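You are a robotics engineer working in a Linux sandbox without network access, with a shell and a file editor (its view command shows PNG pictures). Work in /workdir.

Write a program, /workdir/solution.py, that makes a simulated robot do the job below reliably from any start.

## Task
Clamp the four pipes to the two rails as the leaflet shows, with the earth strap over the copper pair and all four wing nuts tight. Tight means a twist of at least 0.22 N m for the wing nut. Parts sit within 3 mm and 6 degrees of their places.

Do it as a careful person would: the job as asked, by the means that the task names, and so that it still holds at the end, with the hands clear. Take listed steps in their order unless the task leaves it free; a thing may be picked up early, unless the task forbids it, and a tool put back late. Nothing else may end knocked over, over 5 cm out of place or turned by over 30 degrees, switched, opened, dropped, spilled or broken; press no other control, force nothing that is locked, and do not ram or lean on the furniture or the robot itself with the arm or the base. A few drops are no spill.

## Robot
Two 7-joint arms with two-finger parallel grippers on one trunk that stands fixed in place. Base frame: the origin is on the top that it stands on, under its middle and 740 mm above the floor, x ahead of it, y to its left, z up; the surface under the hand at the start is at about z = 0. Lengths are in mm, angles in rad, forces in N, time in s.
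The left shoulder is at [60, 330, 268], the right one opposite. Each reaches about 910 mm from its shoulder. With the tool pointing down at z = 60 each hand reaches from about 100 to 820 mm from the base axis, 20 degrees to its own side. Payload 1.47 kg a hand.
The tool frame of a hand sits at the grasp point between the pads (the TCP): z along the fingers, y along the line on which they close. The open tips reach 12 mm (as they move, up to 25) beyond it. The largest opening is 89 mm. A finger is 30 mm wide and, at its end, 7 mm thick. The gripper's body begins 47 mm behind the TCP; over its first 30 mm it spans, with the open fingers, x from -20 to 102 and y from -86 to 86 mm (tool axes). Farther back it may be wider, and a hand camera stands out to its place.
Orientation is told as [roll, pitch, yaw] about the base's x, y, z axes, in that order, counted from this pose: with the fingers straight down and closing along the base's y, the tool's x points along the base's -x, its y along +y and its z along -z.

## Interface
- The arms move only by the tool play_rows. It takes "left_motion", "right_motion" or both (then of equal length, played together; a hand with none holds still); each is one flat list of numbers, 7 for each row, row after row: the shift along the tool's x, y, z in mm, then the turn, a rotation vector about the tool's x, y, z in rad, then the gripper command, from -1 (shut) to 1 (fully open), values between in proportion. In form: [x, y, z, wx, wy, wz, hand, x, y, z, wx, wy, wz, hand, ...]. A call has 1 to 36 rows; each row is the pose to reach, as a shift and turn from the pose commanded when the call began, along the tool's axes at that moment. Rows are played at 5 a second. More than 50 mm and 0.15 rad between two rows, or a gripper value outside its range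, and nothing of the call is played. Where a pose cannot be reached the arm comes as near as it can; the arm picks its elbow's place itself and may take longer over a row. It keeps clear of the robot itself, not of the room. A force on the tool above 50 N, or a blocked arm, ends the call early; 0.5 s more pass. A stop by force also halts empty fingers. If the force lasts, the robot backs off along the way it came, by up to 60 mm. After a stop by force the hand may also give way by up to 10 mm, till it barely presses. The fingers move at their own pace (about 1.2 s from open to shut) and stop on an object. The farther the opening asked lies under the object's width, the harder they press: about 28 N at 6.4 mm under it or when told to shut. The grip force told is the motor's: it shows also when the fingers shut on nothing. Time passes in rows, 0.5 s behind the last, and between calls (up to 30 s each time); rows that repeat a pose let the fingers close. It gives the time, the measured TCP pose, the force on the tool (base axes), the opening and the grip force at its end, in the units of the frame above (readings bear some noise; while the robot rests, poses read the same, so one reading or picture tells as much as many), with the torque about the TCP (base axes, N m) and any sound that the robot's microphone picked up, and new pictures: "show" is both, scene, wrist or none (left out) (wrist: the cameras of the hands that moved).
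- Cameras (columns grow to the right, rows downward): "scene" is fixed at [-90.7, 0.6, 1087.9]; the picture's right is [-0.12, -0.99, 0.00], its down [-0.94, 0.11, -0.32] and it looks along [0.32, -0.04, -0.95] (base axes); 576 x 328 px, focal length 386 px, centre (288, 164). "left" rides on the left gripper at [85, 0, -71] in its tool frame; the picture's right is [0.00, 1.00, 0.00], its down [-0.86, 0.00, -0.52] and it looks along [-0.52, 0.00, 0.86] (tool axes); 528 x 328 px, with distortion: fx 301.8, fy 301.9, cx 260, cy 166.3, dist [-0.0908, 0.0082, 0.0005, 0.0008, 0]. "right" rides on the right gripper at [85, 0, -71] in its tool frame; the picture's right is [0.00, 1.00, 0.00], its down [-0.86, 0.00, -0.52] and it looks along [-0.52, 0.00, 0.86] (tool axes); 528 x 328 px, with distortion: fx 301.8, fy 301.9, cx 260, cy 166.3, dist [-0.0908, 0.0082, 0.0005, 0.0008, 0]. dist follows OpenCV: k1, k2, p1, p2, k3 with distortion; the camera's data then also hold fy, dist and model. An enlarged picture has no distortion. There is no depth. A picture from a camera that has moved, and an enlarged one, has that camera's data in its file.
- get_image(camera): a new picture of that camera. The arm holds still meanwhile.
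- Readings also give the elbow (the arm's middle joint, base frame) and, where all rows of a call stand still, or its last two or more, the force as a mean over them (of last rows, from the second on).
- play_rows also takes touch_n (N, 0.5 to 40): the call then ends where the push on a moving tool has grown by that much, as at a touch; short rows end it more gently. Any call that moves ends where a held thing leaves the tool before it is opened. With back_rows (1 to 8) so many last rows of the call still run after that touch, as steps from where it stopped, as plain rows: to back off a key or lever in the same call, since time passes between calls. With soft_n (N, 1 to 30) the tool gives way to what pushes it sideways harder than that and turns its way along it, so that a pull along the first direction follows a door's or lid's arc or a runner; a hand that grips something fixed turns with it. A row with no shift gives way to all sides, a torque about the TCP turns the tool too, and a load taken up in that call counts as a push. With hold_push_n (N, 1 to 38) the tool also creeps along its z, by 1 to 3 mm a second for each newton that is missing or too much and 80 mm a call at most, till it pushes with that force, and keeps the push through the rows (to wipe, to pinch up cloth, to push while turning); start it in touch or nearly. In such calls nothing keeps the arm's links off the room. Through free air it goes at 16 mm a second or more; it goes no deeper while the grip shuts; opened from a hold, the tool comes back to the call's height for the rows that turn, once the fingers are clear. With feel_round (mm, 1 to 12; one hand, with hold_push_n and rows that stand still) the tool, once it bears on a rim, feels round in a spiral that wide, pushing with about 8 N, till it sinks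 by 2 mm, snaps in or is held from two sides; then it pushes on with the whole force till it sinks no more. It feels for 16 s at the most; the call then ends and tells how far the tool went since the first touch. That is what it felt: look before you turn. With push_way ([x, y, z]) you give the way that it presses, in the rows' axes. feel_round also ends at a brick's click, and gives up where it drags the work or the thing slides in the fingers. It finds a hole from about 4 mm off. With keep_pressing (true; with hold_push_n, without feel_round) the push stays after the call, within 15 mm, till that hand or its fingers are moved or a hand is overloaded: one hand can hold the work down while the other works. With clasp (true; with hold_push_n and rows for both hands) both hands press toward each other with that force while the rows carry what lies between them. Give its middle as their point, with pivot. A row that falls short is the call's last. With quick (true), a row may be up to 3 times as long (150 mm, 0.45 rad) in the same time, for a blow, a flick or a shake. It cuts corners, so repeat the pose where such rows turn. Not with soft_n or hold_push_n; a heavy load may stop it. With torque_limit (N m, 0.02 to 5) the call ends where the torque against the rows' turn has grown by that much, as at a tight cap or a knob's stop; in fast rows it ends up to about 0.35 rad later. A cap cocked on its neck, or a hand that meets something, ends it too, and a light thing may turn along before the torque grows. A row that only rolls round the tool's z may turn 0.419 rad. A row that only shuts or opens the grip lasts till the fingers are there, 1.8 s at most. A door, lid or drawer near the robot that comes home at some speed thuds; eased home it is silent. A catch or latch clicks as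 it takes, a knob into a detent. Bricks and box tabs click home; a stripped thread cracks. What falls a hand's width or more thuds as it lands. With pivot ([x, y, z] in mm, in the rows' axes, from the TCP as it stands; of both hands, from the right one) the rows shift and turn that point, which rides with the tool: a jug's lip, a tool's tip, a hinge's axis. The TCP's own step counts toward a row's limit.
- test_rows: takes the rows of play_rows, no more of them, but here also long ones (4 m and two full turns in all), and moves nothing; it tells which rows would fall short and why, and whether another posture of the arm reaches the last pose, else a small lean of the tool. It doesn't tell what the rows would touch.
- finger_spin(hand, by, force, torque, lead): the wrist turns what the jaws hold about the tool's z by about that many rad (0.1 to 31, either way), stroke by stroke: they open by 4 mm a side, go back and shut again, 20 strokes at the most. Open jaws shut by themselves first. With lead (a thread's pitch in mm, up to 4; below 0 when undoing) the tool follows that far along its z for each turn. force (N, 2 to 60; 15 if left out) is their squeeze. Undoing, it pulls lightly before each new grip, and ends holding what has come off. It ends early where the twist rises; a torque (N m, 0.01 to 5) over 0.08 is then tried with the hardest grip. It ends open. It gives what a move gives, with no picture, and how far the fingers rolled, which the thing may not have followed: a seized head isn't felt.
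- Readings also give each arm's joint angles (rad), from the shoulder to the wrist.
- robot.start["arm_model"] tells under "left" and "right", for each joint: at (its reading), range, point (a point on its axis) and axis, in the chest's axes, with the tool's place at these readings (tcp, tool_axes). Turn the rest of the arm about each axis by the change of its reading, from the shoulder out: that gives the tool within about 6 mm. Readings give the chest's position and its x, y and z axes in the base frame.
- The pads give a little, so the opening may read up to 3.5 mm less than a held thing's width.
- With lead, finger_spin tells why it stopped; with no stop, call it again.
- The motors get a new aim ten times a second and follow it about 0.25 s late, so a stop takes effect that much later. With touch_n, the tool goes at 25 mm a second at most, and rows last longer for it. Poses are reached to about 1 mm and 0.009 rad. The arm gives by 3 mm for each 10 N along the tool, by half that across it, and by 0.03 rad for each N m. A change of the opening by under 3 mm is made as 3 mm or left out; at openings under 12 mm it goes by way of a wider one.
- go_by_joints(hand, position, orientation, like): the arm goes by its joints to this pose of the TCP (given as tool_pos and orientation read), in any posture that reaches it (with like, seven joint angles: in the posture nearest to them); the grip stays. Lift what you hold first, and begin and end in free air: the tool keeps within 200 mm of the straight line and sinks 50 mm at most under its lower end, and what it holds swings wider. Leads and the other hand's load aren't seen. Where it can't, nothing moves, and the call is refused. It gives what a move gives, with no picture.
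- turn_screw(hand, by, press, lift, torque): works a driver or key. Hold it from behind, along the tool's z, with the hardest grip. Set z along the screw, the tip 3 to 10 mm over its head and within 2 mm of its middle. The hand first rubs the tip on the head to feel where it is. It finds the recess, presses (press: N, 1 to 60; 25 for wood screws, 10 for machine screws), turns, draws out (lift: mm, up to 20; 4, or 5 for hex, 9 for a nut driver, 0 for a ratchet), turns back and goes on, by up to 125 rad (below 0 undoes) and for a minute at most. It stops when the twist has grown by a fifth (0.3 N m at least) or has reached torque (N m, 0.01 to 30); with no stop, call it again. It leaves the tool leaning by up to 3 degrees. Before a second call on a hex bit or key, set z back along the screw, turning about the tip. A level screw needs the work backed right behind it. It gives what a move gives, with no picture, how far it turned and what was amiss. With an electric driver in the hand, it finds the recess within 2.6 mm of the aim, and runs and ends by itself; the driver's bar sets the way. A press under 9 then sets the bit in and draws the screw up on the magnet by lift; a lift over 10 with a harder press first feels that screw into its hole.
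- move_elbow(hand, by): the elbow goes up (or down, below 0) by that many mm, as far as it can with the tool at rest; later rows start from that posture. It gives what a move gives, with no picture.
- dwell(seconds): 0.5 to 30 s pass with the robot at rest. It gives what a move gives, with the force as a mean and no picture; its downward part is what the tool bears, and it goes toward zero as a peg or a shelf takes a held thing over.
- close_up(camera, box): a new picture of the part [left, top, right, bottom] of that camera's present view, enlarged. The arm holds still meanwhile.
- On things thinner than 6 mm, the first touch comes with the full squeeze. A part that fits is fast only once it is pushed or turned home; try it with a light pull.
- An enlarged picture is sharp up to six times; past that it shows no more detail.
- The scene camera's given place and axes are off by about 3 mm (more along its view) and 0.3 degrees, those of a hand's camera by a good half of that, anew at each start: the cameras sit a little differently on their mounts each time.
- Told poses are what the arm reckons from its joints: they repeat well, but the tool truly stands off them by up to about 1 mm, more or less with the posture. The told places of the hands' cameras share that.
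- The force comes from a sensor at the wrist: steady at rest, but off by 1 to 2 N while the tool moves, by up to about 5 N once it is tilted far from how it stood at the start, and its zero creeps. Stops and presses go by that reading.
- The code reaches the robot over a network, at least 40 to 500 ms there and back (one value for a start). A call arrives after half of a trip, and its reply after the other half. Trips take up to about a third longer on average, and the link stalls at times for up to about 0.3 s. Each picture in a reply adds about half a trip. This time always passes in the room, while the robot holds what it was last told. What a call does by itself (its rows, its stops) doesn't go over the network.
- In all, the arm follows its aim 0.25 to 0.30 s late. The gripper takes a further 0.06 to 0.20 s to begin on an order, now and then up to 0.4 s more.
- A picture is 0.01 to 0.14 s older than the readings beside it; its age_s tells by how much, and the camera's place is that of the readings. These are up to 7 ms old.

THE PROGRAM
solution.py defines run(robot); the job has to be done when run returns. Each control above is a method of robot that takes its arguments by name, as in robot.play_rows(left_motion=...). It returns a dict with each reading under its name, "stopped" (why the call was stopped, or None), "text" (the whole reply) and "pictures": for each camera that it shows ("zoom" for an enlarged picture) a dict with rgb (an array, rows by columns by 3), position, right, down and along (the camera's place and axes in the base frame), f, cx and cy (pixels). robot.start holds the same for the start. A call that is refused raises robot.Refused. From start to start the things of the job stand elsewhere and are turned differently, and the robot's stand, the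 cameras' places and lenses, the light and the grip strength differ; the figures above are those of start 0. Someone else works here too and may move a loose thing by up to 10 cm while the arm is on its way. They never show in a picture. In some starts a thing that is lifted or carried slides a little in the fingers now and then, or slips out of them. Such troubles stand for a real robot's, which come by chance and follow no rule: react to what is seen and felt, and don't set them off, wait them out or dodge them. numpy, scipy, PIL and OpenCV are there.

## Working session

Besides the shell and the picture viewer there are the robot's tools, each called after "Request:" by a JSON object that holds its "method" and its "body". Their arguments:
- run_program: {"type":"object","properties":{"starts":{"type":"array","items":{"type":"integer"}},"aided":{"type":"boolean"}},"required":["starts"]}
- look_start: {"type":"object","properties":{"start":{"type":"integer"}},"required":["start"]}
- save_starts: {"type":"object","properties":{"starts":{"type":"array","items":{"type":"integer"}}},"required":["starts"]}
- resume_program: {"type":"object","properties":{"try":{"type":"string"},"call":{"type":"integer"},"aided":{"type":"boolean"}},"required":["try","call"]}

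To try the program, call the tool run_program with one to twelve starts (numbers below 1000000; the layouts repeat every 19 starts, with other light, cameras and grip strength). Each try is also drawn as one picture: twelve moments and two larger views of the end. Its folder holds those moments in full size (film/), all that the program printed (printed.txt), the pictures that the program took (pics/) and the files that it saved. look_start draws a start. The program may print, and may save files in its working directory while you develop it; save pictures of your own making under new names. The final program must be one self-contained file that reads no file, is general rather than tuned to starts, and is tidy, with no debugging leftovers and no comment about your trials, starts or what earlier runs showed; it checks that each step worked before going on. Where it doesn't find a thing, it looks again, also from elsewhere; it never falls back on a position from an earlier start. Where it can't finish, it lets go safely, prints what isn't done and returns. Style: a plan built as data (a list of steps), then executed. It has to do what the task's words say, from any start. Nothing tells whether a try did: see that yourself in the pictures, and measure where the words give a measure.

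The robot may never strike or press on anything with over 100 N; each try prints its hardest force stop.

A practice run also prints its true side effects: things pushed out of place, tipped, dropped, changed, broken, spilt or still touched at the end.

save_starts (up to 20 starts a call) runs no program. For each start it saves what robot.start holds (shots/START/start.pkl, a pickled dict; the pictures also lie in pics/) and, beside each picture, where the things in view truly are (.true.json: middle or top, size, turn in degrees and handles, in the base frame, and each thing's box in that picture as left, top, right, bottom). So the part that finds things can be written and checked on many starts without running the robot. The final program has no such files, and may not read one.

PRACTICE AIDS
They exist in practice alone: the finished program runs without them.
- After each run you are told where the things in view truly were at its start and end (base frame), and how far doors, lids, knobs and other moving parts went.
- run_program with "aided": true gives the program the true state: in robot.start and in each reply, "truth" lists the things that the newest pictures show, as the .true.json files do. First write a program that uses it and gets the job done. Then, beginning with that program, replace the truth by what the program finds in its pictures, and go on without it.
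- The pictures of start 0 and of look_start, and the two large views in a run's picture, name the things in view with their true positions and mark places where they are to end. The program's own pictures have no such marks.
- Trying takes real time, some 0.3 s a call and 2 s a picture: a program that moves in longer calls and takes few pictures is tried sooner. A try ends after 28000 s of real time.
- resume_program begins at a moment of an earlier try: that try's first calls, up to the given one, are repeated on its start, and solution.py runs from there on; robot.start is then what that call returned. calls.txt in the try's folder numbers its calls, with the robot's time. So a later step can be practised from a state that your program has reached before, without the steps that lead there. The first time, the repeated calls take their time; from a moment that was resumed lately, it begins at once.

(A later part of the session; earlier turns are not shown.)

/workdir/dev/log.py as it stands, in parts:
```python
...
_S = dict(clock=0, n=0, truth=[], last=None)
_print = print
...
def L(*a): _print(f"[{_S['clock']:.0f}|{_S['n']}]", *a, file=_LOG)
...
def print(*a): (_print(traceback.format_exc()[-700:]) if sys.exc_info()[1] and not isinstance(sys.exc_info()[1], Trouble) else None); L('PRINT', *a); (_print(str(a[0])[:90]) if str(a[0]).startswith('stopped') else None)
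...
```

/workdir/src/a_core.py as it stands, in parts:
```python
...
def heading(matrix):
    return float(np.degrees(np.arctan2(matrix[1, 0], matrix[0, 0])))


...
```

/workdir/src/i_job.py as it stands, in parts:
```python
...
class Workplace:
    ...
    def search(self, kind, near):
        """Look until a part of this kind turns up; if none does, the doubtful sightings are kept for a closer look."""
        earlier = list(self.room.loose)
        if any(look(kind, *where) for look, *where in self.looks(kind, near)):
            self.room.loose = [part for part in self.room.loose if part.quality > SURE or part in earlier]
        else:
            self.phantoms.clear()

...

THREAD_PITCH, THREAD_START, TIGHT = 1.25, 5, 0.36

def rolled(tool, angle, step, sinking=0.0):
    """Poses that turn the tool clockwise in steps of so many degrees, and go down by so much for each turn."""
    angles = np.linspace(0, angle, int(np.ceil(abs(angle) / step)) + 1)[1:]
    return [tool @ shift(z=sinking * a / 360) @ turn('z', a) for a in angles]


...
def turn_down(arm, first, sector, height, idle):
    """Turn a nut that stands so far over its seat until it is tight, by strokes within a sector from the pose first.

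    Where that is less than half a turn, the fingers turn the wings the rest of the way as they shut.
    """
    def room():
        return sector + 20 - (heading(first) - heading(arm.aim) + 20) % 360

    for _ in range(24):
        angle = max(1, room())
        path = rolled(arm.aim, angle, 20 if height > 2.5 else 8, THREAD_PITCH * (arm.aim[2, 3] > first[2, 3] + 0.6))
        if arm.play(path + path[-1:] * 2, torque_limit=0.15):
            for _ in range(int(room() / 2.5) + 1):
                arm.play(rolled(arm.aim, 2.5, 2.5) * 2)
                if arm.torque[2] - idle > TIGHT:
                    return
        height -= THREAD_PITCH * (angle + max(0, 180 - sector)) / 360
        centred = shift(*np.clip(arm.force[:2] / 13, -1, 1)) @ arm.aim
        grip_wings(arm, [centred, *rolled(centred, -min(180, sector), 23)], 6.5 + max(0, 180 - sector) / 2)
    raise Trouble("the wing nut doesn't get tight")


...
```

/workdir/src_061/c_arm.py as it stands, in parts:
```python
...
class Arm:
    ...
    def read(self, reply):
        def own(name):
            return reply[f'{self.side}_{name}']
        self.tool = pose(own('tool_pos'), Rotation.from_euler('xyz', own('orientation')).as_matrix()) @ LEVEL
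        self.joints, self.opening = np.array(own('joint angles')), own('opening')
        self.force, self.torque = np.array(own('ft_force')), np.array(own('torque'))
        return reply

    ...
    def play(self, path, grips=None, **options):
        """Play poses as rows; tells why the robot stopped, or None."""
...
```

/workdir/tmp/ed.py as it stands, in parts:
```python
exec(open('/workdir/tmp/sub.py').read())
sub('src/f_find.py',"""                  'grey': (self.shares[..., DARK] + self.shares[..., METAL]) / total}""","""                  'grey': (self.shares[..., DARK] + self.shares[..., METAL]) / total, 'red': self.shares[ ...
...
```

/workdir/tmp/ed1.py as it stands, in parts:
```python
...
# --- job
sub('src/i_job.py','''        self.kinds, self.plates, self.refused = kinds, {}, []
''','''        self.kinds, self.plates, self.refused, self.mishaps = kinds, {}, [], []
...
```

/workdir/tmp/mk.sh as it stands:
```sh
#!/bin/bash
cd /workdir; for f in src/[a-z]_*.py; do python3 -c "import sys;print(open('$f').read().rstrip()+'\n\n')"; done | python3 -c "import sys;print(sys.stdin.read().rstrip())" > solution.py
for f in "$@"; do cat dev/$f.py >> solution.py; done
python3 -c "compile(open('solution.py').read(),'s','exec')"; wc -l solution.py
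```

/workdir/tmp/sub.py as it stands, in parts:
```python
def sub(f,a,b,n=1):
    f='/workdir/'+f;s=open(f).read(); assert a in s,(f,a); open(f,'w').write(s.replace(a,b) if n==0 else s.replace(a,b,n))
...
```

```bash
cd /workdir; head -c 5000 runs/065_start136/log.txt; wc -l runs/065_start136/calls.txt runs/064_start136/calls.txt; diff <(cut -d' ' -f1,4- runs/065_start136/calls.txt) <(cut -d' ' -f1,4- runs/064_start136/calls.txt) | head; tail -n 5 runs/064_start136/calls.txt
```

```text
[0|878]    test right hand would fall short: row 1 (row 1: the arm is stretched; short by 310.0 mm and 0.628 rad; no clear posture reaches the last pose from here)
[0|879]   NO WAY left [276.3  52.9 142.2] b60 l0 from [355.3   2.5 271.1] b-140 l15 [0.721, -0.093, -0.014, 2.03, 0.272, 1.26, -1.829]
[0|880]   NO WAY left [276.3  52.9 142.2] b45 l0 from [355.3   2.5 271.1] b-140 l15 [0.721, -0.093, -0.014, 2.03, 0.272, 1.26, -1.829]
[0|881]    test right hand would fall short: row 1 (row 1: the arm is stretched; short by 309.0 mm and 0.541 rad; no clear posture reaches the last pose from here)
[0|882]    test right hand would fall short: row 1 (row 1: the arm is stretched; short by 309.0 mm and 0.716 rad; no clear posture reaches the last pose from here)
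[0|883]   NO WAY left [276.3  52.9 142.2] b75 l0 from [355.3   2.5 271.1] b-140 l15 [0.721, -0.093, -0.014, 2.03, 0.272, 1.26, -1.829]
[0|884]    test left hand would fall short: row 1 (row 1: joint 7 at its end (1 is at the shoulder); short by 10.0 mm and 0.175 rad; another posture of the arm reaches the last pose)
[0|884]   NO WAY left [276.3  52.9 142.2] b30 l0 from [355.3   2.5 271.1] b-140 l15 [0.721, -0.093, -0.014, 2.03, 0.272, 1.26, -1.829]
[0|885]    test right hand would fall short: row 1 (row 1: the arm is stretched; short by 310.0 mm and 0.454 rad; no clear posture reaches the last pose from here)
[0|886]    test right hand would fall short: row 1 (row 1: the arm is stretched; short by 309.0 mm and 0.785 rad; no clear posture reaches the last pose from here)
[0|887]   NO WAY left [276.3  52.9 142.2] b90 l0 from [355.3   2.5 271.1] b-140 l15 [0.721, -0.093, -0.014, 2.03, 0.272, 1.26, -1.829]
[0|888]   NO WAY left [276.3  52.9 142.2] b15 l0 from [355.3   2.5 271.1] b-140 l15 [0.721, -0.093, -0.014, 2.03, 0.272, 1.26, -1.829]
[0|889]    test right hand would fall short: row 1 (row 1: the arm is stretched; short by 309.0 mm and 0.384 rad; no clear posture reaches the last pose from here)
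[0|890]    test right hand would fall short: row 1 (row 1: the arm is stretched; short by 309.0 mm and 0.873 rad; no clear posture reaches the last pose from here)
[0|891]   NO WAY left [276.3  52.9 142.2] b105 l0 from [355.3   2.5 271.1] b-140 l15 [0.721, -0.093, -0.014, 2.03, 0.272, 1.26, -1.829]
[0|892]   NO WAY left [276.3  52.9 142.2] b-0 l0 from [355.3   2.5 271.1] b-140 l15 [0.721, -0.093, -0.014, 2.03, 0.272, 1.26, -1.829]
[0|893]    test right hand would fall short: row 1 (row 1: the arm is stretched; short by 309.0 mm and 0.297 rad; no clear posture reaches the last pose from here)
[0|894]    test right hand would fall short: row 1 (row 1: the arm is stretched; short by 310.0 mm and 0.96 rad; no clear posture reaches the last pose from here)
[0|895]   NO WAY left [276.3  52.9 142.2] b120 l0 from [355.3   2.5 271.1] b-140 l15 [0.721, -0.093, -0.014, 2.03, 0.272, 1.26, -1.829]
[0|896]    test right hand would fall short: row 1 (row 1: the arm is stretched; short by 309.0 mm and 0.716 rad; no clear posture reaches the last pose from here)
[0|897]   NO WAY left [276.3  52.9 142.2] b45 l0 from [355.3   2.5 271.1] b-140 l15 [0.721, -0.093, -0.014, 2.03, 0.272, 1.26, -1.829]
[0|898]    test left hand would fall short: row 1 (row 1: joint 7 at its end (1 is at the shoulder); short by 10.0 mm and 0.175 rad; another posture of the arm reaches the last pose)
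[0|898]   NO WAY left [276.3  52.9 142.2] b30 l0 from [355.3   2.5 271.1] b-140 l15 [0.721, -0.093, -0.014, 2.03, 0.272, 1.26, -1.829]
[0|899]    test right hand would fall short: row 1 (row 1: the arm is stretched; short by 310.0 mm and 0.628 rad; no clear posture reaches the last pose from here)
[0|900]    test right hand would fall short: row 1 (row 1: the arm is stretched; short by 309.0 mm and 0.785 rad; no clear posture reaches the last pose from here)
[0|901]   NO WAY left [276.3  52.9 142.2] b60 l0 from [355.3   2.5 271.1] b-140 l15 [0.721, -0.093, -0.014, 2.03, 0.272, 1.26, -1.829]
[0|902]   NO WAY left [276.3  52.9 142.2] b15 l0 from [355.3   2.5 271.1] b-140 l15 [0.721, -0.093, -0.014, 2.03, 0.272, 1.26, -1.829]
[0|903]    test right hand would fall short: row 1 (row 1: the arm is stretched; short by 309.0 mm and 0.541 rad; no clear posture reaches the last pose from here)
[0|904]    test right hand would fall short: row 1 (row 1: the arm is stretched; short by 309.0 mm and 0.873 rad; no clear posture reaches the last pose from here)
[0|905]   NO WAY left [276.3  52.9 142.2] b75 l0 from [355.3   2.5 271.1] b-140 l15 [0.721, -0.093, -0.014, 2.03, 0.272, 1.26, -1.829]
[0|906]   NO WAY left [276.3  52.9 142.2] b-0 l0 from [355.3   2.5 271.1] b-140 l15 [0.721, -0.093, -0.014, 2.03, 0.272, 1.26, -1.829]
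[0|907]    test right hand would fall short: row 1 (row 1: the arm is stretched; short by 310.0 mm and 0.454 rad; no clear posture reaches the last pose from here)
[0|908]    test right hand would fall short: row 1 (row 1: the arm is stretched; short by 310.0 mm and 0.96 rad; no clear posture reaches the last p  945 runs/065_start136/calls.txt
  879 runs/064_start136/calls.txt
 1824 total
878,945c878,879
< 878 test_rows
< 879 test_rows
< 880 test_rows
< 881 test_rows
< 882 test_rows
< 883 test_rows
< 884 test_rows
< 885 test_rows
< 886 test_rows
875 1684.0 s close_up
876 1690.1 s go_by_joints
877 1690.4 s close_up
878 1694.1 s go_by_joints
879 1697.1 s go_by_joints
```

View /workdir/runs/065_start136/film.png

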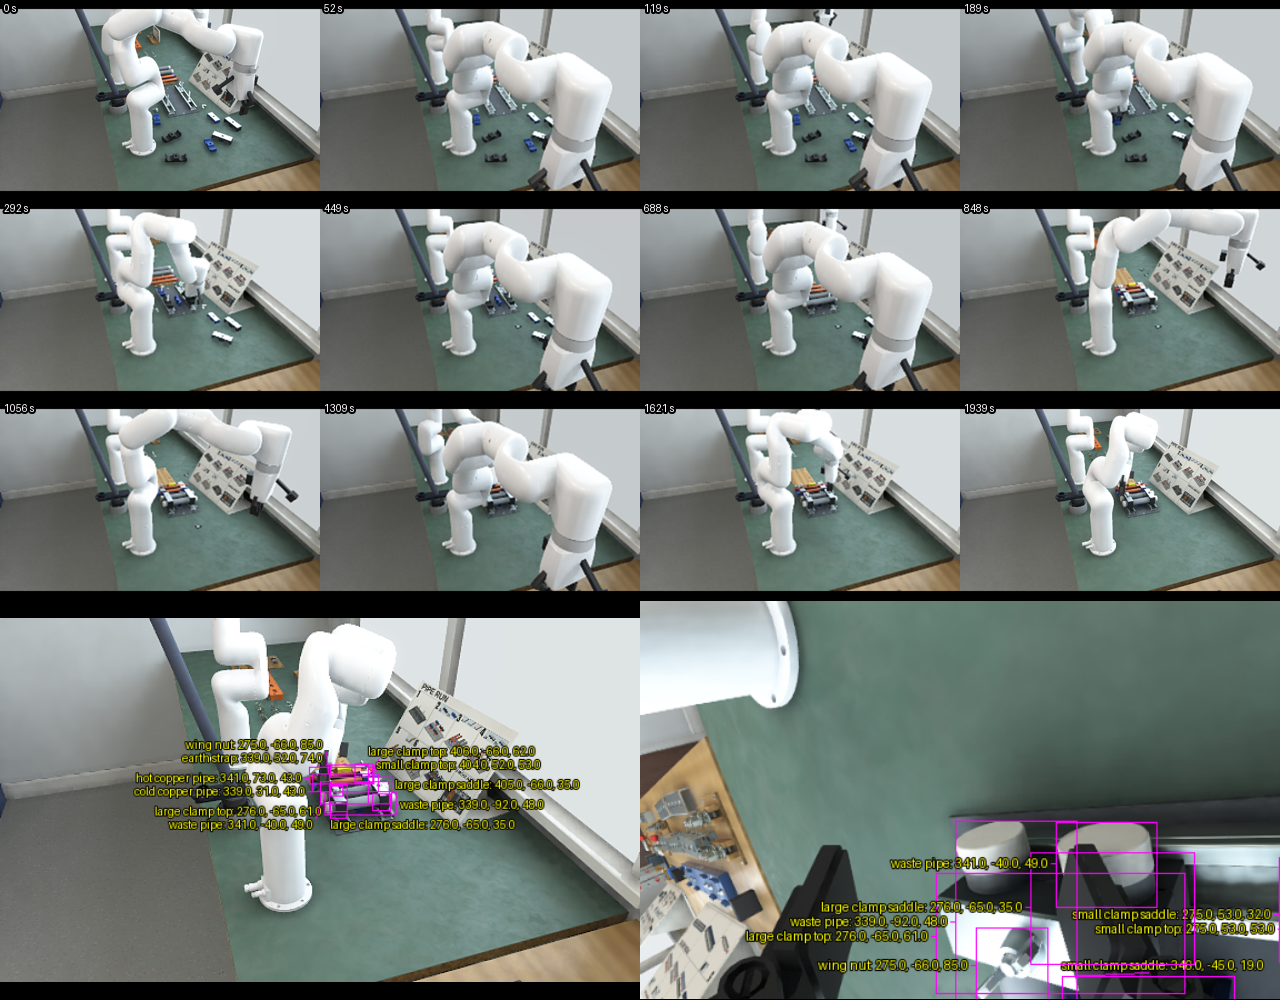

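```bash
cd /workdir; cat > dev/e21.py <<'EOF'
# re-grip the tight nuts and record torque against angle
_td=turn_down
def turn_down(arm, first, sector, height, idle):
    _S['td']=_S.get('td',0)+1
    if not _S.get('again'): return _td(arm, first, sector, height, idle)
    out=[]; a0=heading(arm.tool)
    arm.play([arm.aim]*3); out.append(f'{a0-heading(arm.tool):.1f}:{arm.torque[2]-idle:.2f}')
    for _ in range(14):
        arm.play(rolled(arm.aim, 1.5, 1.5) * 3); out.append(f'{(a0-heading(arm.tool)+180)%360-180:.1f}:{arm.torque[2]-idle:.2f}')
        if arm.torque[2]-idle>0.42: break
    _print('RAMP',' '.join(out))
_mp=make_plan
def make_plan():
    p=_mp(); return p+[replace(p[-1],work=lambda *a:_S.update(again=1))]+[s for s in p if s.work is tighten]
EOF
tmp/mk.sh log e21
```

```text
2605 solution.py
```

Request:
{"method": "run_program", "body": {"starts": [142,143]}}

```text
start 142: the program ran to its end; ended at 2037 s after 1116 calls; force stops 0; side effects: none; picture: runs/066_start142/film.png
truly, at the start (base frame, mm): small clamp saddle middle [180.0, 115.0, 11.0], turned 111.0 degrees; small clamp top middle [222.0, -105.0, 11.0], turned -35.0 degrees; hot copper pipe middle [340.0, 403.0, 17.0], turned -90.0 degrees; small clamp saddle middle [111.0, 103.0, 11.0], turned -77.0 degrees; small clamp top middle [104.0, -141.0, 11.0], turned -32.0 degrees; cold copper pipe middle [340.0, 453.0, 17.0], turned -90.0 degrees; large clamp saddle middle [209.0, -2.0, 14.0], turned -7.0 degrees; large clamp top middle [354.0, -140.0, 13.0], turned -79.0 degrees; waste pipe middle [340.0, 508.0, 22.0], turned -90.0 degrees; large clamp saddle middle [204.0, -288.0, 14.0], turned 175.0 degrees; large clamp top middle [495.0, -170.0, 13.0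], turned 11.0 degrees; waste pipe middle [340.0, 569.0, 22.0], turned -90.0 degrees; wing nut middle [193.0, 234.0, 7.0], turned 6.0 degrees; wing nut middle [476.0, 219.0, 7.0], turned -172.0 degrees; wing nut middle [128.0, 246.0, 7.0], turned -162.0 degrees; wing nut middle [421.0, -97.0, 7.0], turned -130.0 degrees
truly, at the end (base frame, mm): small clamp saddle middle [405.0, 252.0, 32.0], turned 90.0 degrees; small clamp top middle [275.0, 252.0, 53.0], turned -90.0 degrees; hot copper pipe middle [340.0, 273.0, 43.0], turned -90.0 degrees; small clamp top middle [405.0, 252.0, 54.0], turned -90.0 degrees; cold copper pipe middle [339.0, 231.0, 43.0], turned -90.0 degrees; large clamp saddle middle [275.0, 134.0, 35.0], turned 90.0 degrees; large clamp top middle [406.0, 133.0, 61.0], turned -90.0 degrees; waste pipe middle [339.0, 108.0, 48.0], turned -90.0 degrees; large clamp saddle middle [405.0, 133.0, 35.0], turned 90.0 degrees; large clamp top middle [275.0, 134.0, 61.0], turned 90.0 degrees; waste pipe middle [339.0, 160.0, 48.0], turned -90.0 degrees; earth strap middle [341.0, 251.0, 74.0], turned -180.0 degrees; wing nut middle [405.0, 252.0, 77.0], turned -71.0 degrees; wing nut middle [275.0, 252.0, 77.0], turned -176.0 degrees; wing nut middle [275.0, 134.0, 84.0], turned -82.0 degrees; wing nut middle [405.0, 134.0, 84.0], turned -88.0 degrees
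RAMP 0.0:0.07 1.0:0.35 2.5:0.43
RAMP 0.0:0.04 1.0:0.34 2.2:0.37 3.6:0.44
RAMP 0.0:-0.08 0.8:0.40 2.1:0.51
RAMP 0.0:0.08 1.0:0.22 2.6:0.26 3.8:0.30 5.3:0.38 6.8:0.32 8.2:0.48
end 2036.7 1089

start 143: the program ran to its end; ended at 1603 s after 1030 calls; force stops 0; side effects: none; picture: runs/066_start143/film.png
truly, at the start (base frame, mm): small clamp saddle middle [424.0, -291.0, 11.0], turned 22.0 degrees; small clamp top middle [324.0, -285.0, 11.0], turned -54.0 degrees; hot copper pipe middle [340.0, 153.0, 17.0], turned -90.0 degrees; small clamp saddle middle [165.0, -157.0, 11.0], turned -90.0 degrees; small clamp top middle [310.0, -393.0, 11.0], turned -138.0 degrees; cold copper pipe middle [340.0, 203.0, 17.0], turned -90.0 degrees; large clamp saddle middle [264.0, -515.0, 14.0], turned 126.0 degrees; large clamp top middle [540.0, -326.0, 13.0], turned -127.0 degrees; waste pipe middle [340.0, 258.0, 22.0], turned -90.0 degrees; large clamp saddle middle [207.0, -379.0, 14.0], turned -131.0 degrees; large clamp top middle [410.0, -421.0, 13.0], turned -86.0 degrees; waste pipe middle [340.0, 319.0, 22.0], turned -90.0 degrees; earth strap middle [135.0, 210.0, 10.0], turned -105.0 degrees; wing nut middle [488.0, 11.0, 7.0], turned 100.0 degrees; wing nut middle [83.0, -146.0, 7.0], turned 8.0 degrees; wing nut middle [125.0, -59.0, 7.0], turned 17.0 degrees
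truly, at the end (base frame, mm): small clamp saddle middle [404.0, 2.0, 32.0], turned 90.0 degrees; small clamp top middle [274.0, 1.0, 54.0], turned 90.0 degrees; hot copper pipe middle [339.0, 23.0, 43.0], turned -90.0 degrees; small clamp top middle [404.0, 2.0, 53.0], turned -90.0 degrees; cold copper pipe middle [339.0, -19.0, 43.0], turned -90.0 degrees; large clamp saddle middle [275.0, -115.0, 35.0], turned -90.0 degrees; large clamp top middle [404.0, -116.0, 61.0], turned -90.0 degrees; waste pipe middle [339.0, -142.0, 48.0], turned -90.0 degrees; large clamp saddle middle [405.0, -116.0, 35.0], turned 90.0 degrees; large clamp top middle [274.0, -115.0, 61.0], turned 90.0 degrees; waste pipe middle [340.0, -90.0, 48.0], turned -90.0 degrees; earth strap middle [339.0, 2.0, 74.0], turned 1.0 degrees; wing nut middle [405.0, 2.0, 77.0], turned 176.0 degrees; wing nut middle [405.0, -116.0, 84.0], turned 78.0 degrees; wing nut middle [275.0, 2.0, 77.0], turned 125.0 degrees; lock bolt middle [212.0, -816.0, 32.0], turned -90.0 degrees
RAMP 0.0:0.09 0.9:0.35 2.4:0.36 3.8:0.39 5.1:0.41 6.7:0.43
RAMP 0.1:0.00 0.8:0.26 2.4:0.32 4.0:0.30 5.3:0.36 6.8:0.36 8.3:0.36 9.9:0.36 11.2:0.42 12.7:0.37 14.1:0.40 15.6:0.40 17.1:0.38 18.5:0.42 20.0:0.41
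RAMP 0.0:0.06 1.0:0.28 2.3:0.44
RAMP 0.0:0.12 0.9:0.31 2.4:0.35 3.8:0.32 5.2:0.46
end 1602.8 985
```

```bash
cd /workdir; grep -il "crack" runs/*/log.txt runs/*/printed.txt 2>/dev/null | head; python3 - <<'EOF'
import re,glob
out=[]
for f in glob.glob('runs/*/log.txt')+glob.glob('runs/*/printed.txt'):
    for l in open(f,errors='ignore'):
        m=re.search(r'Tz (-?[\d.]+) w ([\d.]+)',l)
        if m and abs(float(m[1]))>0.45 and float(m[2])<6: out.append((abs(float(m[1])),f,l[:140].strip()))
for o in sorted(out)[-15:]: print(o)
EOF
ls runs | head -40; grep -l "torque" dev/e*.py
```

```text
(0.46, 'runs/032_start2/log.txt', '[478|344]     play r  [274.4 251.8 107.3] F [0.4 0.2 0.3] Tz 0.46 w 4.3 q7 0.075')
(0.5, 'runs/032_start2/log.txt', '[479|345]     play r  [274.4 251.8 107.3] F [0.6 0.5 0.1] Tz 0.5 w 4.3 q7 0.113')
002_start1
003_start1
004_start5
005_start5
006_start5
007_start5
008_start11
009_start5
010_start5
011_start5
012_start5
013_start5
014_start5
015_start5
016_start5
017_start5
018_start5
019_start19
019_start20
019_start25
020_start6
021_start6
022_start0
022_start1
022_start10
022_start11
022_start12
022_start2
022_start3
022_start4
022_start5
022_start7
022_start8
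022_start9
023_start13
024_start15
025_start10
025_start2
026_start10
026_start2
dev/e21.py
dev/e9.py
```

```bash
cd /workdir; cat dev/e9.py | head -50; for d in runs/01[4-8]_start5; do echo $d; tail -n 25 $d/printed.txt | cut -c1-200; done | tail -90
```

```text
def nuts(d):
    t=d['truth'];t=t if isinstance(t,list) else t['things']
    return [(k['centre'],k['yaw'],k['tilt']) for k in t if k['name']=='wing nut' and k['centre'][2]>50]
def run(robot):
    L=H(robot,'left');R=H(robot,'right')
    def play(rows,**kw):
        d=robot.play_rows(left_motion=[float(v) for r in rows for v in r],**kw);L.take(d);L.say();return d
    for i in range(30):
        rows=[[0,0,.625*k/10,0,0,np.pi*k/10,-1] for k in range(1,11)]
        d=play(rows+rows[-1:]*2,torque_limit=.2)
        if d['stopped']: print(d['stopped']);break
        robot.play_rows(left_motion=[float(v) for r in [[0,0,0,0,0,0,.15]]+[[0,0,0,0,0,-np.pi*k/8,.15] for k in range(1,9)]+[[0,0,0,0,0,-np.pi,.15],[0,0,0,0,0,-np.pi,-1]] for v in r])
        if i%5==0: print(nuts(robot.get_image(camera='left')))
    for i in range(8):
        play([[0,0,0,0,0,.03,-1]]*3)
    print(nuts(robot.get_image(camera='left')))
    play([[0,0,0,0,0,0,.15]]*2)
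    print(nuts(robot.get_image(camera='left')))
runs/014_start5
left jump t 61.5 -> [129.4 730.4 169.8] [  -0.4    70.02 -175.38] F [ 0.1 -0.5 -0.6] T [ 0.1  -0.02  0.05] open 38.9 gf 0.8 
[-1.91  0.18 -0.05  2.34  1.14  1.46 -2.55]
left go [130. 730.  45.] t 62.4 -> [130.  729.6 128.5] [  -0.29   70.13 -175.38] F [ 0.3 -0.4 -0.7] T [ 0.1  -0.03  0.03] open 0.0 gf 10.0 stopped in row 2 (left hand): the held thing left the tool; t
    TEXT ['heard: thud', 'stopped in row 2 (left hand): the held thing left the tool; the commanded pose is now the measured one']
[-1.89  0.29 -0.05  2.33  1.16  1.42 -2.64]
Traceback (most recent call last):
  File "solution.py", line 119, in run
    L.go(T+[0,0,10],Rm,touch_n=3,step=2)
    ~~~~^^^^^^^^^^^^^^^^^^^^^^^^^^^^^^^^
  File "solution.py", line 25, in go
    assert len(rows)<=36,len(rows)
           ^^^^^^^^^^^^^
AssertionError: 60
runs/015_start5
left jump t 60.9 -> [130.5 729.2 170.1] [  -0.11    0.11 -174.81] F [-0.1 -0.2 -0.4] T [ 0.03 -0.01  0.  ] open 38.9 gf 27.2 
left go [130. 730.  80.] t 62.9 -> [130.  730.1  80.4] [   0.17   35.01 -175.21] F [-0.2 -0.5 -0.6] T [ 0.09 -0.04  0.04] open 38.9 gf 27.1 
left go [130. 730.  45.] t 64.8 -> [129.5 730.6  44.7] [  -0.11   69.9  -175.21] F [ 0.3 -0.3 -0.4] T [0.09 0.03 0.03] open 38.9 gf 27.5 
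[-1.75  0.55 -0.19  2.26  1.25  1.41 -2.83]
left go [130. 730.  10.] t 67.6 -> [129.4 730.4  28.7] [  -0.11   69.9  -175.21] F [ 0.4 -0.4  0.4] T [0.08 0.02 0.01] open 38.9 gf 27.2 stopped in row 10 (left hand): the force on the tool changed by
left go [129.4 730.4  28.7] t 70.2 -> [129.4 730.4  28.7] [  -0.11   69.9  -175.21] F [ 0.2 -0.2 -0.3] T [0.08 0.02 0.02] open 54.8 gf 0.1 
left go [129.4 730.4 178.7] t 71.8 -> [129.4 730.6 179. ] [   0.     69.79 -175.1 ] F [-0.2 -0.2 -0.3] T [ 0.09 -0.01  0.03] open 54.8 gf 0.0 
left jump t 73.5 -> [116.2 718.  125.3] [   0.23   30.88 -160.03] F [ 0.  -0.1 -0.2] T [0.06 0.01 0.02] open 54.8 gf 0.0 
[([35.0, 176.0, 7.0], -54.0, 100), ([139.0, 730.0, 11.0], 94.0, 0), ([447.0, 4.0, 7.0], -2.0, 100)]
runs/016_start5
left jump t 76.8 -> [139.6 730.1 119.4] [  0.23  -0.29 -86.  ] F [ 0.   0.  -0.3] T [ 0.   -0.01  0.  ] open 54.8 gf 0.2 
left go [139. 730.  36.] t 78.4 -> [138.  730.   36.4] [ -0.29   0.4  -86.  ] F [-0.1 -0.1 -0.1] T [ 0.02 -0.03  0.  ] open 24.8 gf 0.0 
left go [139. 730.  36.] t 80.4 -> [138.  730.   36.4] [ -0.29   0.4  -86.  ] F [-0.1 -0.1 -0.1] T [ 0.02 -0.02  0.  ] open 4.1 gf 26.1 
left go [139. 730. 170.] t 81.6 -> [138.3 730.1 171.1] [ -0.17   0.52 -86.  ] F [-0.4  0.1 -0.4] T [ 0.   -0.06  0.  ] open 4.1 gf 26.0 
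left jump t 85.0 -> [274.2 151.4 170.3] [  -0.11   -0.11 -139.8 ] F [ 0.   0.  -0.3] T [ 0.   -0.01  0.01] open 4.1 gf 25.6 
[ 0.66 -0.62  0.03  2.76  0.02  1.    1.38]
left go [275. 152. 120.] t 86.5 -> [276.  152.8 119.4] [   0.     -0.11 -140.2 ] F [-0.1 -0.1 -0.3] T [ 0.02 -0.03  0.  ] open 4.1 gf 25.7 
left go [275. 152. 100.] t 88.0 -> [276.  152.5 118. ] [   0.     -0.11 -140.2 ] F [-0.9 -0.4  0.1] T [ 0.   -0.02  0.01] open 4.1 gf 25.6 stopped in row 4 (left hand): the force on the tool changed b
left go [276.  152.5 118. ] t 90.4 -> [275.1 152.2 113.5] [  0.11   0.   129.72] F [-6.1 -1.8  5.4] T [-0.01  0.11  0.04] open 4.1 gf 25.5 
[ 0.91 -0.5  -0.24  2.85 -0.16  0.78 -0.07]
left go [275.1 152.2 113.5] t 92.8 -> [274.9 152.2 113.1] [-0.06 -0.11 39.48] F [-5.6 -0.8  5.8] T [-0.07  0.13  0.04] open 4.1 gf 26.3 
[ 1.17 -0.55 -0.52  2.85 -0.37  0.81 -1.48]
left go [274.9 152.2 113.1] t 95.3 -> [274.5 152.4 112.8] [ -0.11  -0.11 -50.31] F [-4.3 -1.8  3.3] T [-0.1   0.11  0.04] open 4.1 gf 26.2 
[ 1.43 -0.66 -0.8   2.83 -0.59  0.9  -2.88]
left go [274.5 152.4 115.8] t 96.9 -> [274.6 152.4 112.8] [ -0.06  -0.11 -50.42] F [-3.5  0.   1.3] T [-0.06  0.    0.04] open 4.1 gf 26.2 stopped in row 4 (left hand): the force on the tool changed b
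[([35.0, 176.0, 7.0], -54.0, 100), ([275.0, 152.0, 85.0], 130.0, 0), ([447.0, 4.0, 7.0], -2.0, 100)]
runs/017_start5
left go [274.1 152.2 111.3] t 96.9 -> [274.9 152.2 111.3] [ -0.11  -0.11 -50.31] F [-4.7 -2.2  3. ] T [-0.06  0.08  0.05] open 4.1 gf 26.1 
left go [274.1 152.2 112.3] t 98.1 -> [274.9 152.2 111.2] [ -0.11  -0.11 -50.31] F [-4.6 -2.1  3. ] T [-0.07  0.11  0.04] open 4.1 gf 26.0 
left go [274.1 152.2 113.3] t 99.4 -> [274.8 152.1 111.2] [  0.    -0.11 -50.25] F [-3.4 -0.3  1. ] T [-0.06  0.06  0.03] open 4.1 gf 26.3 
left go [274.1 152.2 114.3] t 100.7 -> [274.8 152.2 111.3] [  0.    -0.11 -50.31] F [-2.6 -4.  -2.6] T [-0.12  0.05  0.03] open 4.1 gf 25.5 
left go [274.1 152.2 111.3] t 101.9 -> [274.9 152.1 111.2] [  0.     0.   -50.31] F [-4.4  0.7  3.7] T [-0.05  0.07  0.02] open 4.1 gf 26.3 
[([275.0, 152.0, 85.0], 130.0, 0)]
left go [274.1 152.2 111.3] t 104.3 -> [274.9 152.2 111.2] [  0.    -0.11 -50.31] F [ 0.1  0.  -0.2] T [0.   0.01 0.  ] open 51.6 gf 0.1 
left go [274.1 152.2 111.3] t 106.5 -> [274.9 152.1 109.5] [ -0.11  -0.4  130.18] F [ 0.  -0.1 -0.3] T [ 0.02 -0.01  0.  ] open 51.6 gf 0.0 
[ 0.83 -0.48 -0.15  2.86 -0.1   0.77 -0.1 ]
[([275.0, 152.0, 85.0], 130.0, 0)]
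left go [274.1 152.2 111.3] t 108.8 -> [274.6 152.  109.7] [  0.    -0.4  129.89] F [-1.5 -0.9  0.3] T [-0.02  0.01  0.02] open 4.1 gf 25.9 
left spin t 137.8 -> [274.2 151.7 109. ] [ 0.11 -0.52 30.71] F [-0.1  0.1 -0.3] T [-0.02 -0.01  0.  ] open 12.7 gf 0.0 
['fingers rolled: 7.994', 'strokes: 4']
[([275.0, 152.0, 85.0], 31.0, 0)]
left spin t 189.9 -> [274.9 151.1 109.1] [ -0.4   -0.69 112.53] F [-0.2  0.1 -0.3] T [ 0.   -0.04  0.  ] open 12.7 gf 0.1 
['fingers rolled: 7.994', 'strokes: 5']
[([275.0, 152.0, 85.0], 112.0, 0)]
runs/018_start5
left  t 111.8 -> [274.7 151.7 109.3] [  0.23   0.   -50.59] F [-1.4 -3.5 -0.4] T [-0.09 -0.03  0.04] open 4.1 gf 25.9 
[([275.0, 152.0, 85.0], -50.0, 0)]
left  t 120.3 -> [274.8 152.  108.3] [ -0.11   0.   -50.48] F [-3.5 -3.4 -0.3] T [-0.06  0.08  0.04] open 4.1 gf 25.2 
left  t 128.7 -> [274.8 152.2 107.7] [ -0.23   0.11 -50.42] F [-3.8 -3.   0. ] T [-0.22 -0.02  0.04] open 4.1 gf 25.9 
left  t 136.8 -> [274.8 152.1 107.2] [  0.     0.23 -50.48] F [-2.7 -3.1 -0.2] T [-0.12 -0.01  0.04] open 4.1 gf 25.5 
left  t 145.2 -> [275.  151.9 106.3] [ -0.11   0.17 -50.59] F [-3.5 -2.4 -0.2] T [-0.24 -0.09  0.04] open 4.1 gf 25.6 
left  t 153.6 -> [275.  151.7 105.7] [  0.23   0.   -50.19] F [-1.3 -3.5 -0.5] T [-0.17 -0.05  0.06] open 4.1 gf 26.1 
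[([275.0, 152.0, 81.0], 130.0, 0)]
left  t 161.5 -> [274.9 152.  105.3] [ -0.23   0.   -50.59] F [-1.1 -3.7 -0.4] T [-0.13 -0.06  0.04] open 4.1 gf 25.6 
left  t 169.3 -> [275.  152.1 105.2] [  0.29   0.   -50.48] F [-0.8 -3.5 -0.3] T [-0.14 -0.02  0.04] open 4.1 gf 25.5 
left  t 177.5 -> [274.8 152.  104.9] [ -0.11   0.   -50.59] F [-1.7 -2.4  2.2] T [-0.04  0.02  0.04] open 4.1 gf 26.0 
left  t 185.6 -> [274.6 152.  104.9] [  0.29   0.11 -50.19] F [-1.8 -2.8  1.8] T [-0.11  0.05  0.05] open 4.1 gf 26.9 
left  t 193.6 -> [274.5 152.2 104.9] [ 0.17  0.   -9.4 ] F [ 0.6  0.  -0.2] T [-0.02  0.04 -0.15] open 4.1 gf 26.0 stopped in row 10 (left hand): the torque grew by the amount asked; the commanded pos
stopped in row 10 (left hand): the torque grew by the amount asked; the commanded pose is now the measured one
left  t 194.8 -> [274.6 152.2 104.9] [  0.11   0.   -10.31] F [-0.1 -0.3 -0.2] T [0.   0.04 0.29] open 4.1 gf 25.6 
left  t 196.1 -> [274.6 152.2 104.9] [  0.06   0.   -12.09] F [-0.3  0.  -0.3] T [-0.04 -0.02  0.29] open 4.1 gf 25.8 
left  t 197.3 -> [274.6 152.2 104.9] [  0.     0.   -13.58] F [-0.2  0.  -0.4] T [ 0.   -0.02  0.3 ] open 4.1 gf 25.7 
left  t 198.5 -> [274.6 152.2 104.9] [  0.    0.  -15.3] F [ 0.  -0.1 -0.3] T [ 0.03 -0.02  0.31] open 4.3 gf 26.4 
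left  t 199.8 -> [274.6 152.2 104.9] [  0.     0.   -16.79] F [-0.3 -0.1 -0.2] T [0.   0.   0.42] open 4.3 gf 26.6 
left  t 201.0 -> [274.6 152.2 104.9] [  0.     0.   -17.99] F [-0.6 -0.4 -0.1] T [ 0.   -0.04  0.71] open 4.9 gf 26.3 
left  t 202.2 -> [274.7 152.2 105. ] [ -0.11   0.   -19.48] F [-0.4 -0.4 -0.4] T [-0.01 -0.03  0.78] open 5.7 gf 27.1 
left  t 203.7 -> [274.8 152.2 105. ] [ -0.11   0.   -21.31] F [-0.5 -0.5 -0.4] T [-0.02  0.02  0.86] open 6.8 gf 27.4 
[([275.0, 152.0, 78.0], -16.0, 0)]
left  t 205.4 -> [274.7 152.  105. ] [  0.11   0.   -22.69] F [ 0.1  0.2 -0.5] T [-0.02  0.    0.  ] open 51.3 gf 0.1 
[([275.0, 152.0, 78.0], -16.0, 0)]
```

```bash
cd /workdir; cat > /tmp/e.py <<'EOF'
exec(open('/workdir/tmp/sub.py').read())
f='src/i_job.py'
sub(f,'THREAD_PITCH, THREAD_START, TIGHT = 1.25, 5, 0.36','''THREAD_PITCH, THREAD_START = 1.25, 5
TIGHT, TIGHT_IF_PRISED = 0.42, 0.3  # N m; the second counts once the wings prise the fingers apart''')
sub(f,'''            for _ in range(int(room() / 2.5) + 1):
                arm.play(rolled(arm.aim, 2.5, 2.5) * 2)
                if arm.torque[2] - idle > TIGHT:
                    return
''','''            twists = [0]
            for _ in range(int(room() / 2.5) + 2):
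                arm.play(rolled(arm.aim, 2.5, 2.5) * 2)
                twists.append(arm.torque[2] - idle)
                if np.mean(twists[-2:]) > (TIGHT if arm.opening < 5.5 else TIGHT_IF_PRISED):
                    return
''')
open('/workdir/dev/log.py','a').write('''
_td0 = turn_down
def turn_down(arm, first, sector, height, idle):
    p0, out = arm.play, []
    def p1(path, *a, **k):
        r = p0(path, *a, **k)
        if len(path) == 2 and not k: out.append(f'{arm.torque[2]-idle:.2f}' + (f'/w{arm.opening}' if arm.opening > 4.4 else ''))
        return r
    arm.play = p1
    try: _td0(arm, first, sector, height, idle)
    finally: del arm.play; L('TWIST', len(out), ' '.join(out[-12:]), 'gf', _S['last'][arm.side+'_finger_force'])
''')
EOF
python3 /tmp/e.py; tmp/mk.sh log
```

```text
2605 solution.py
```

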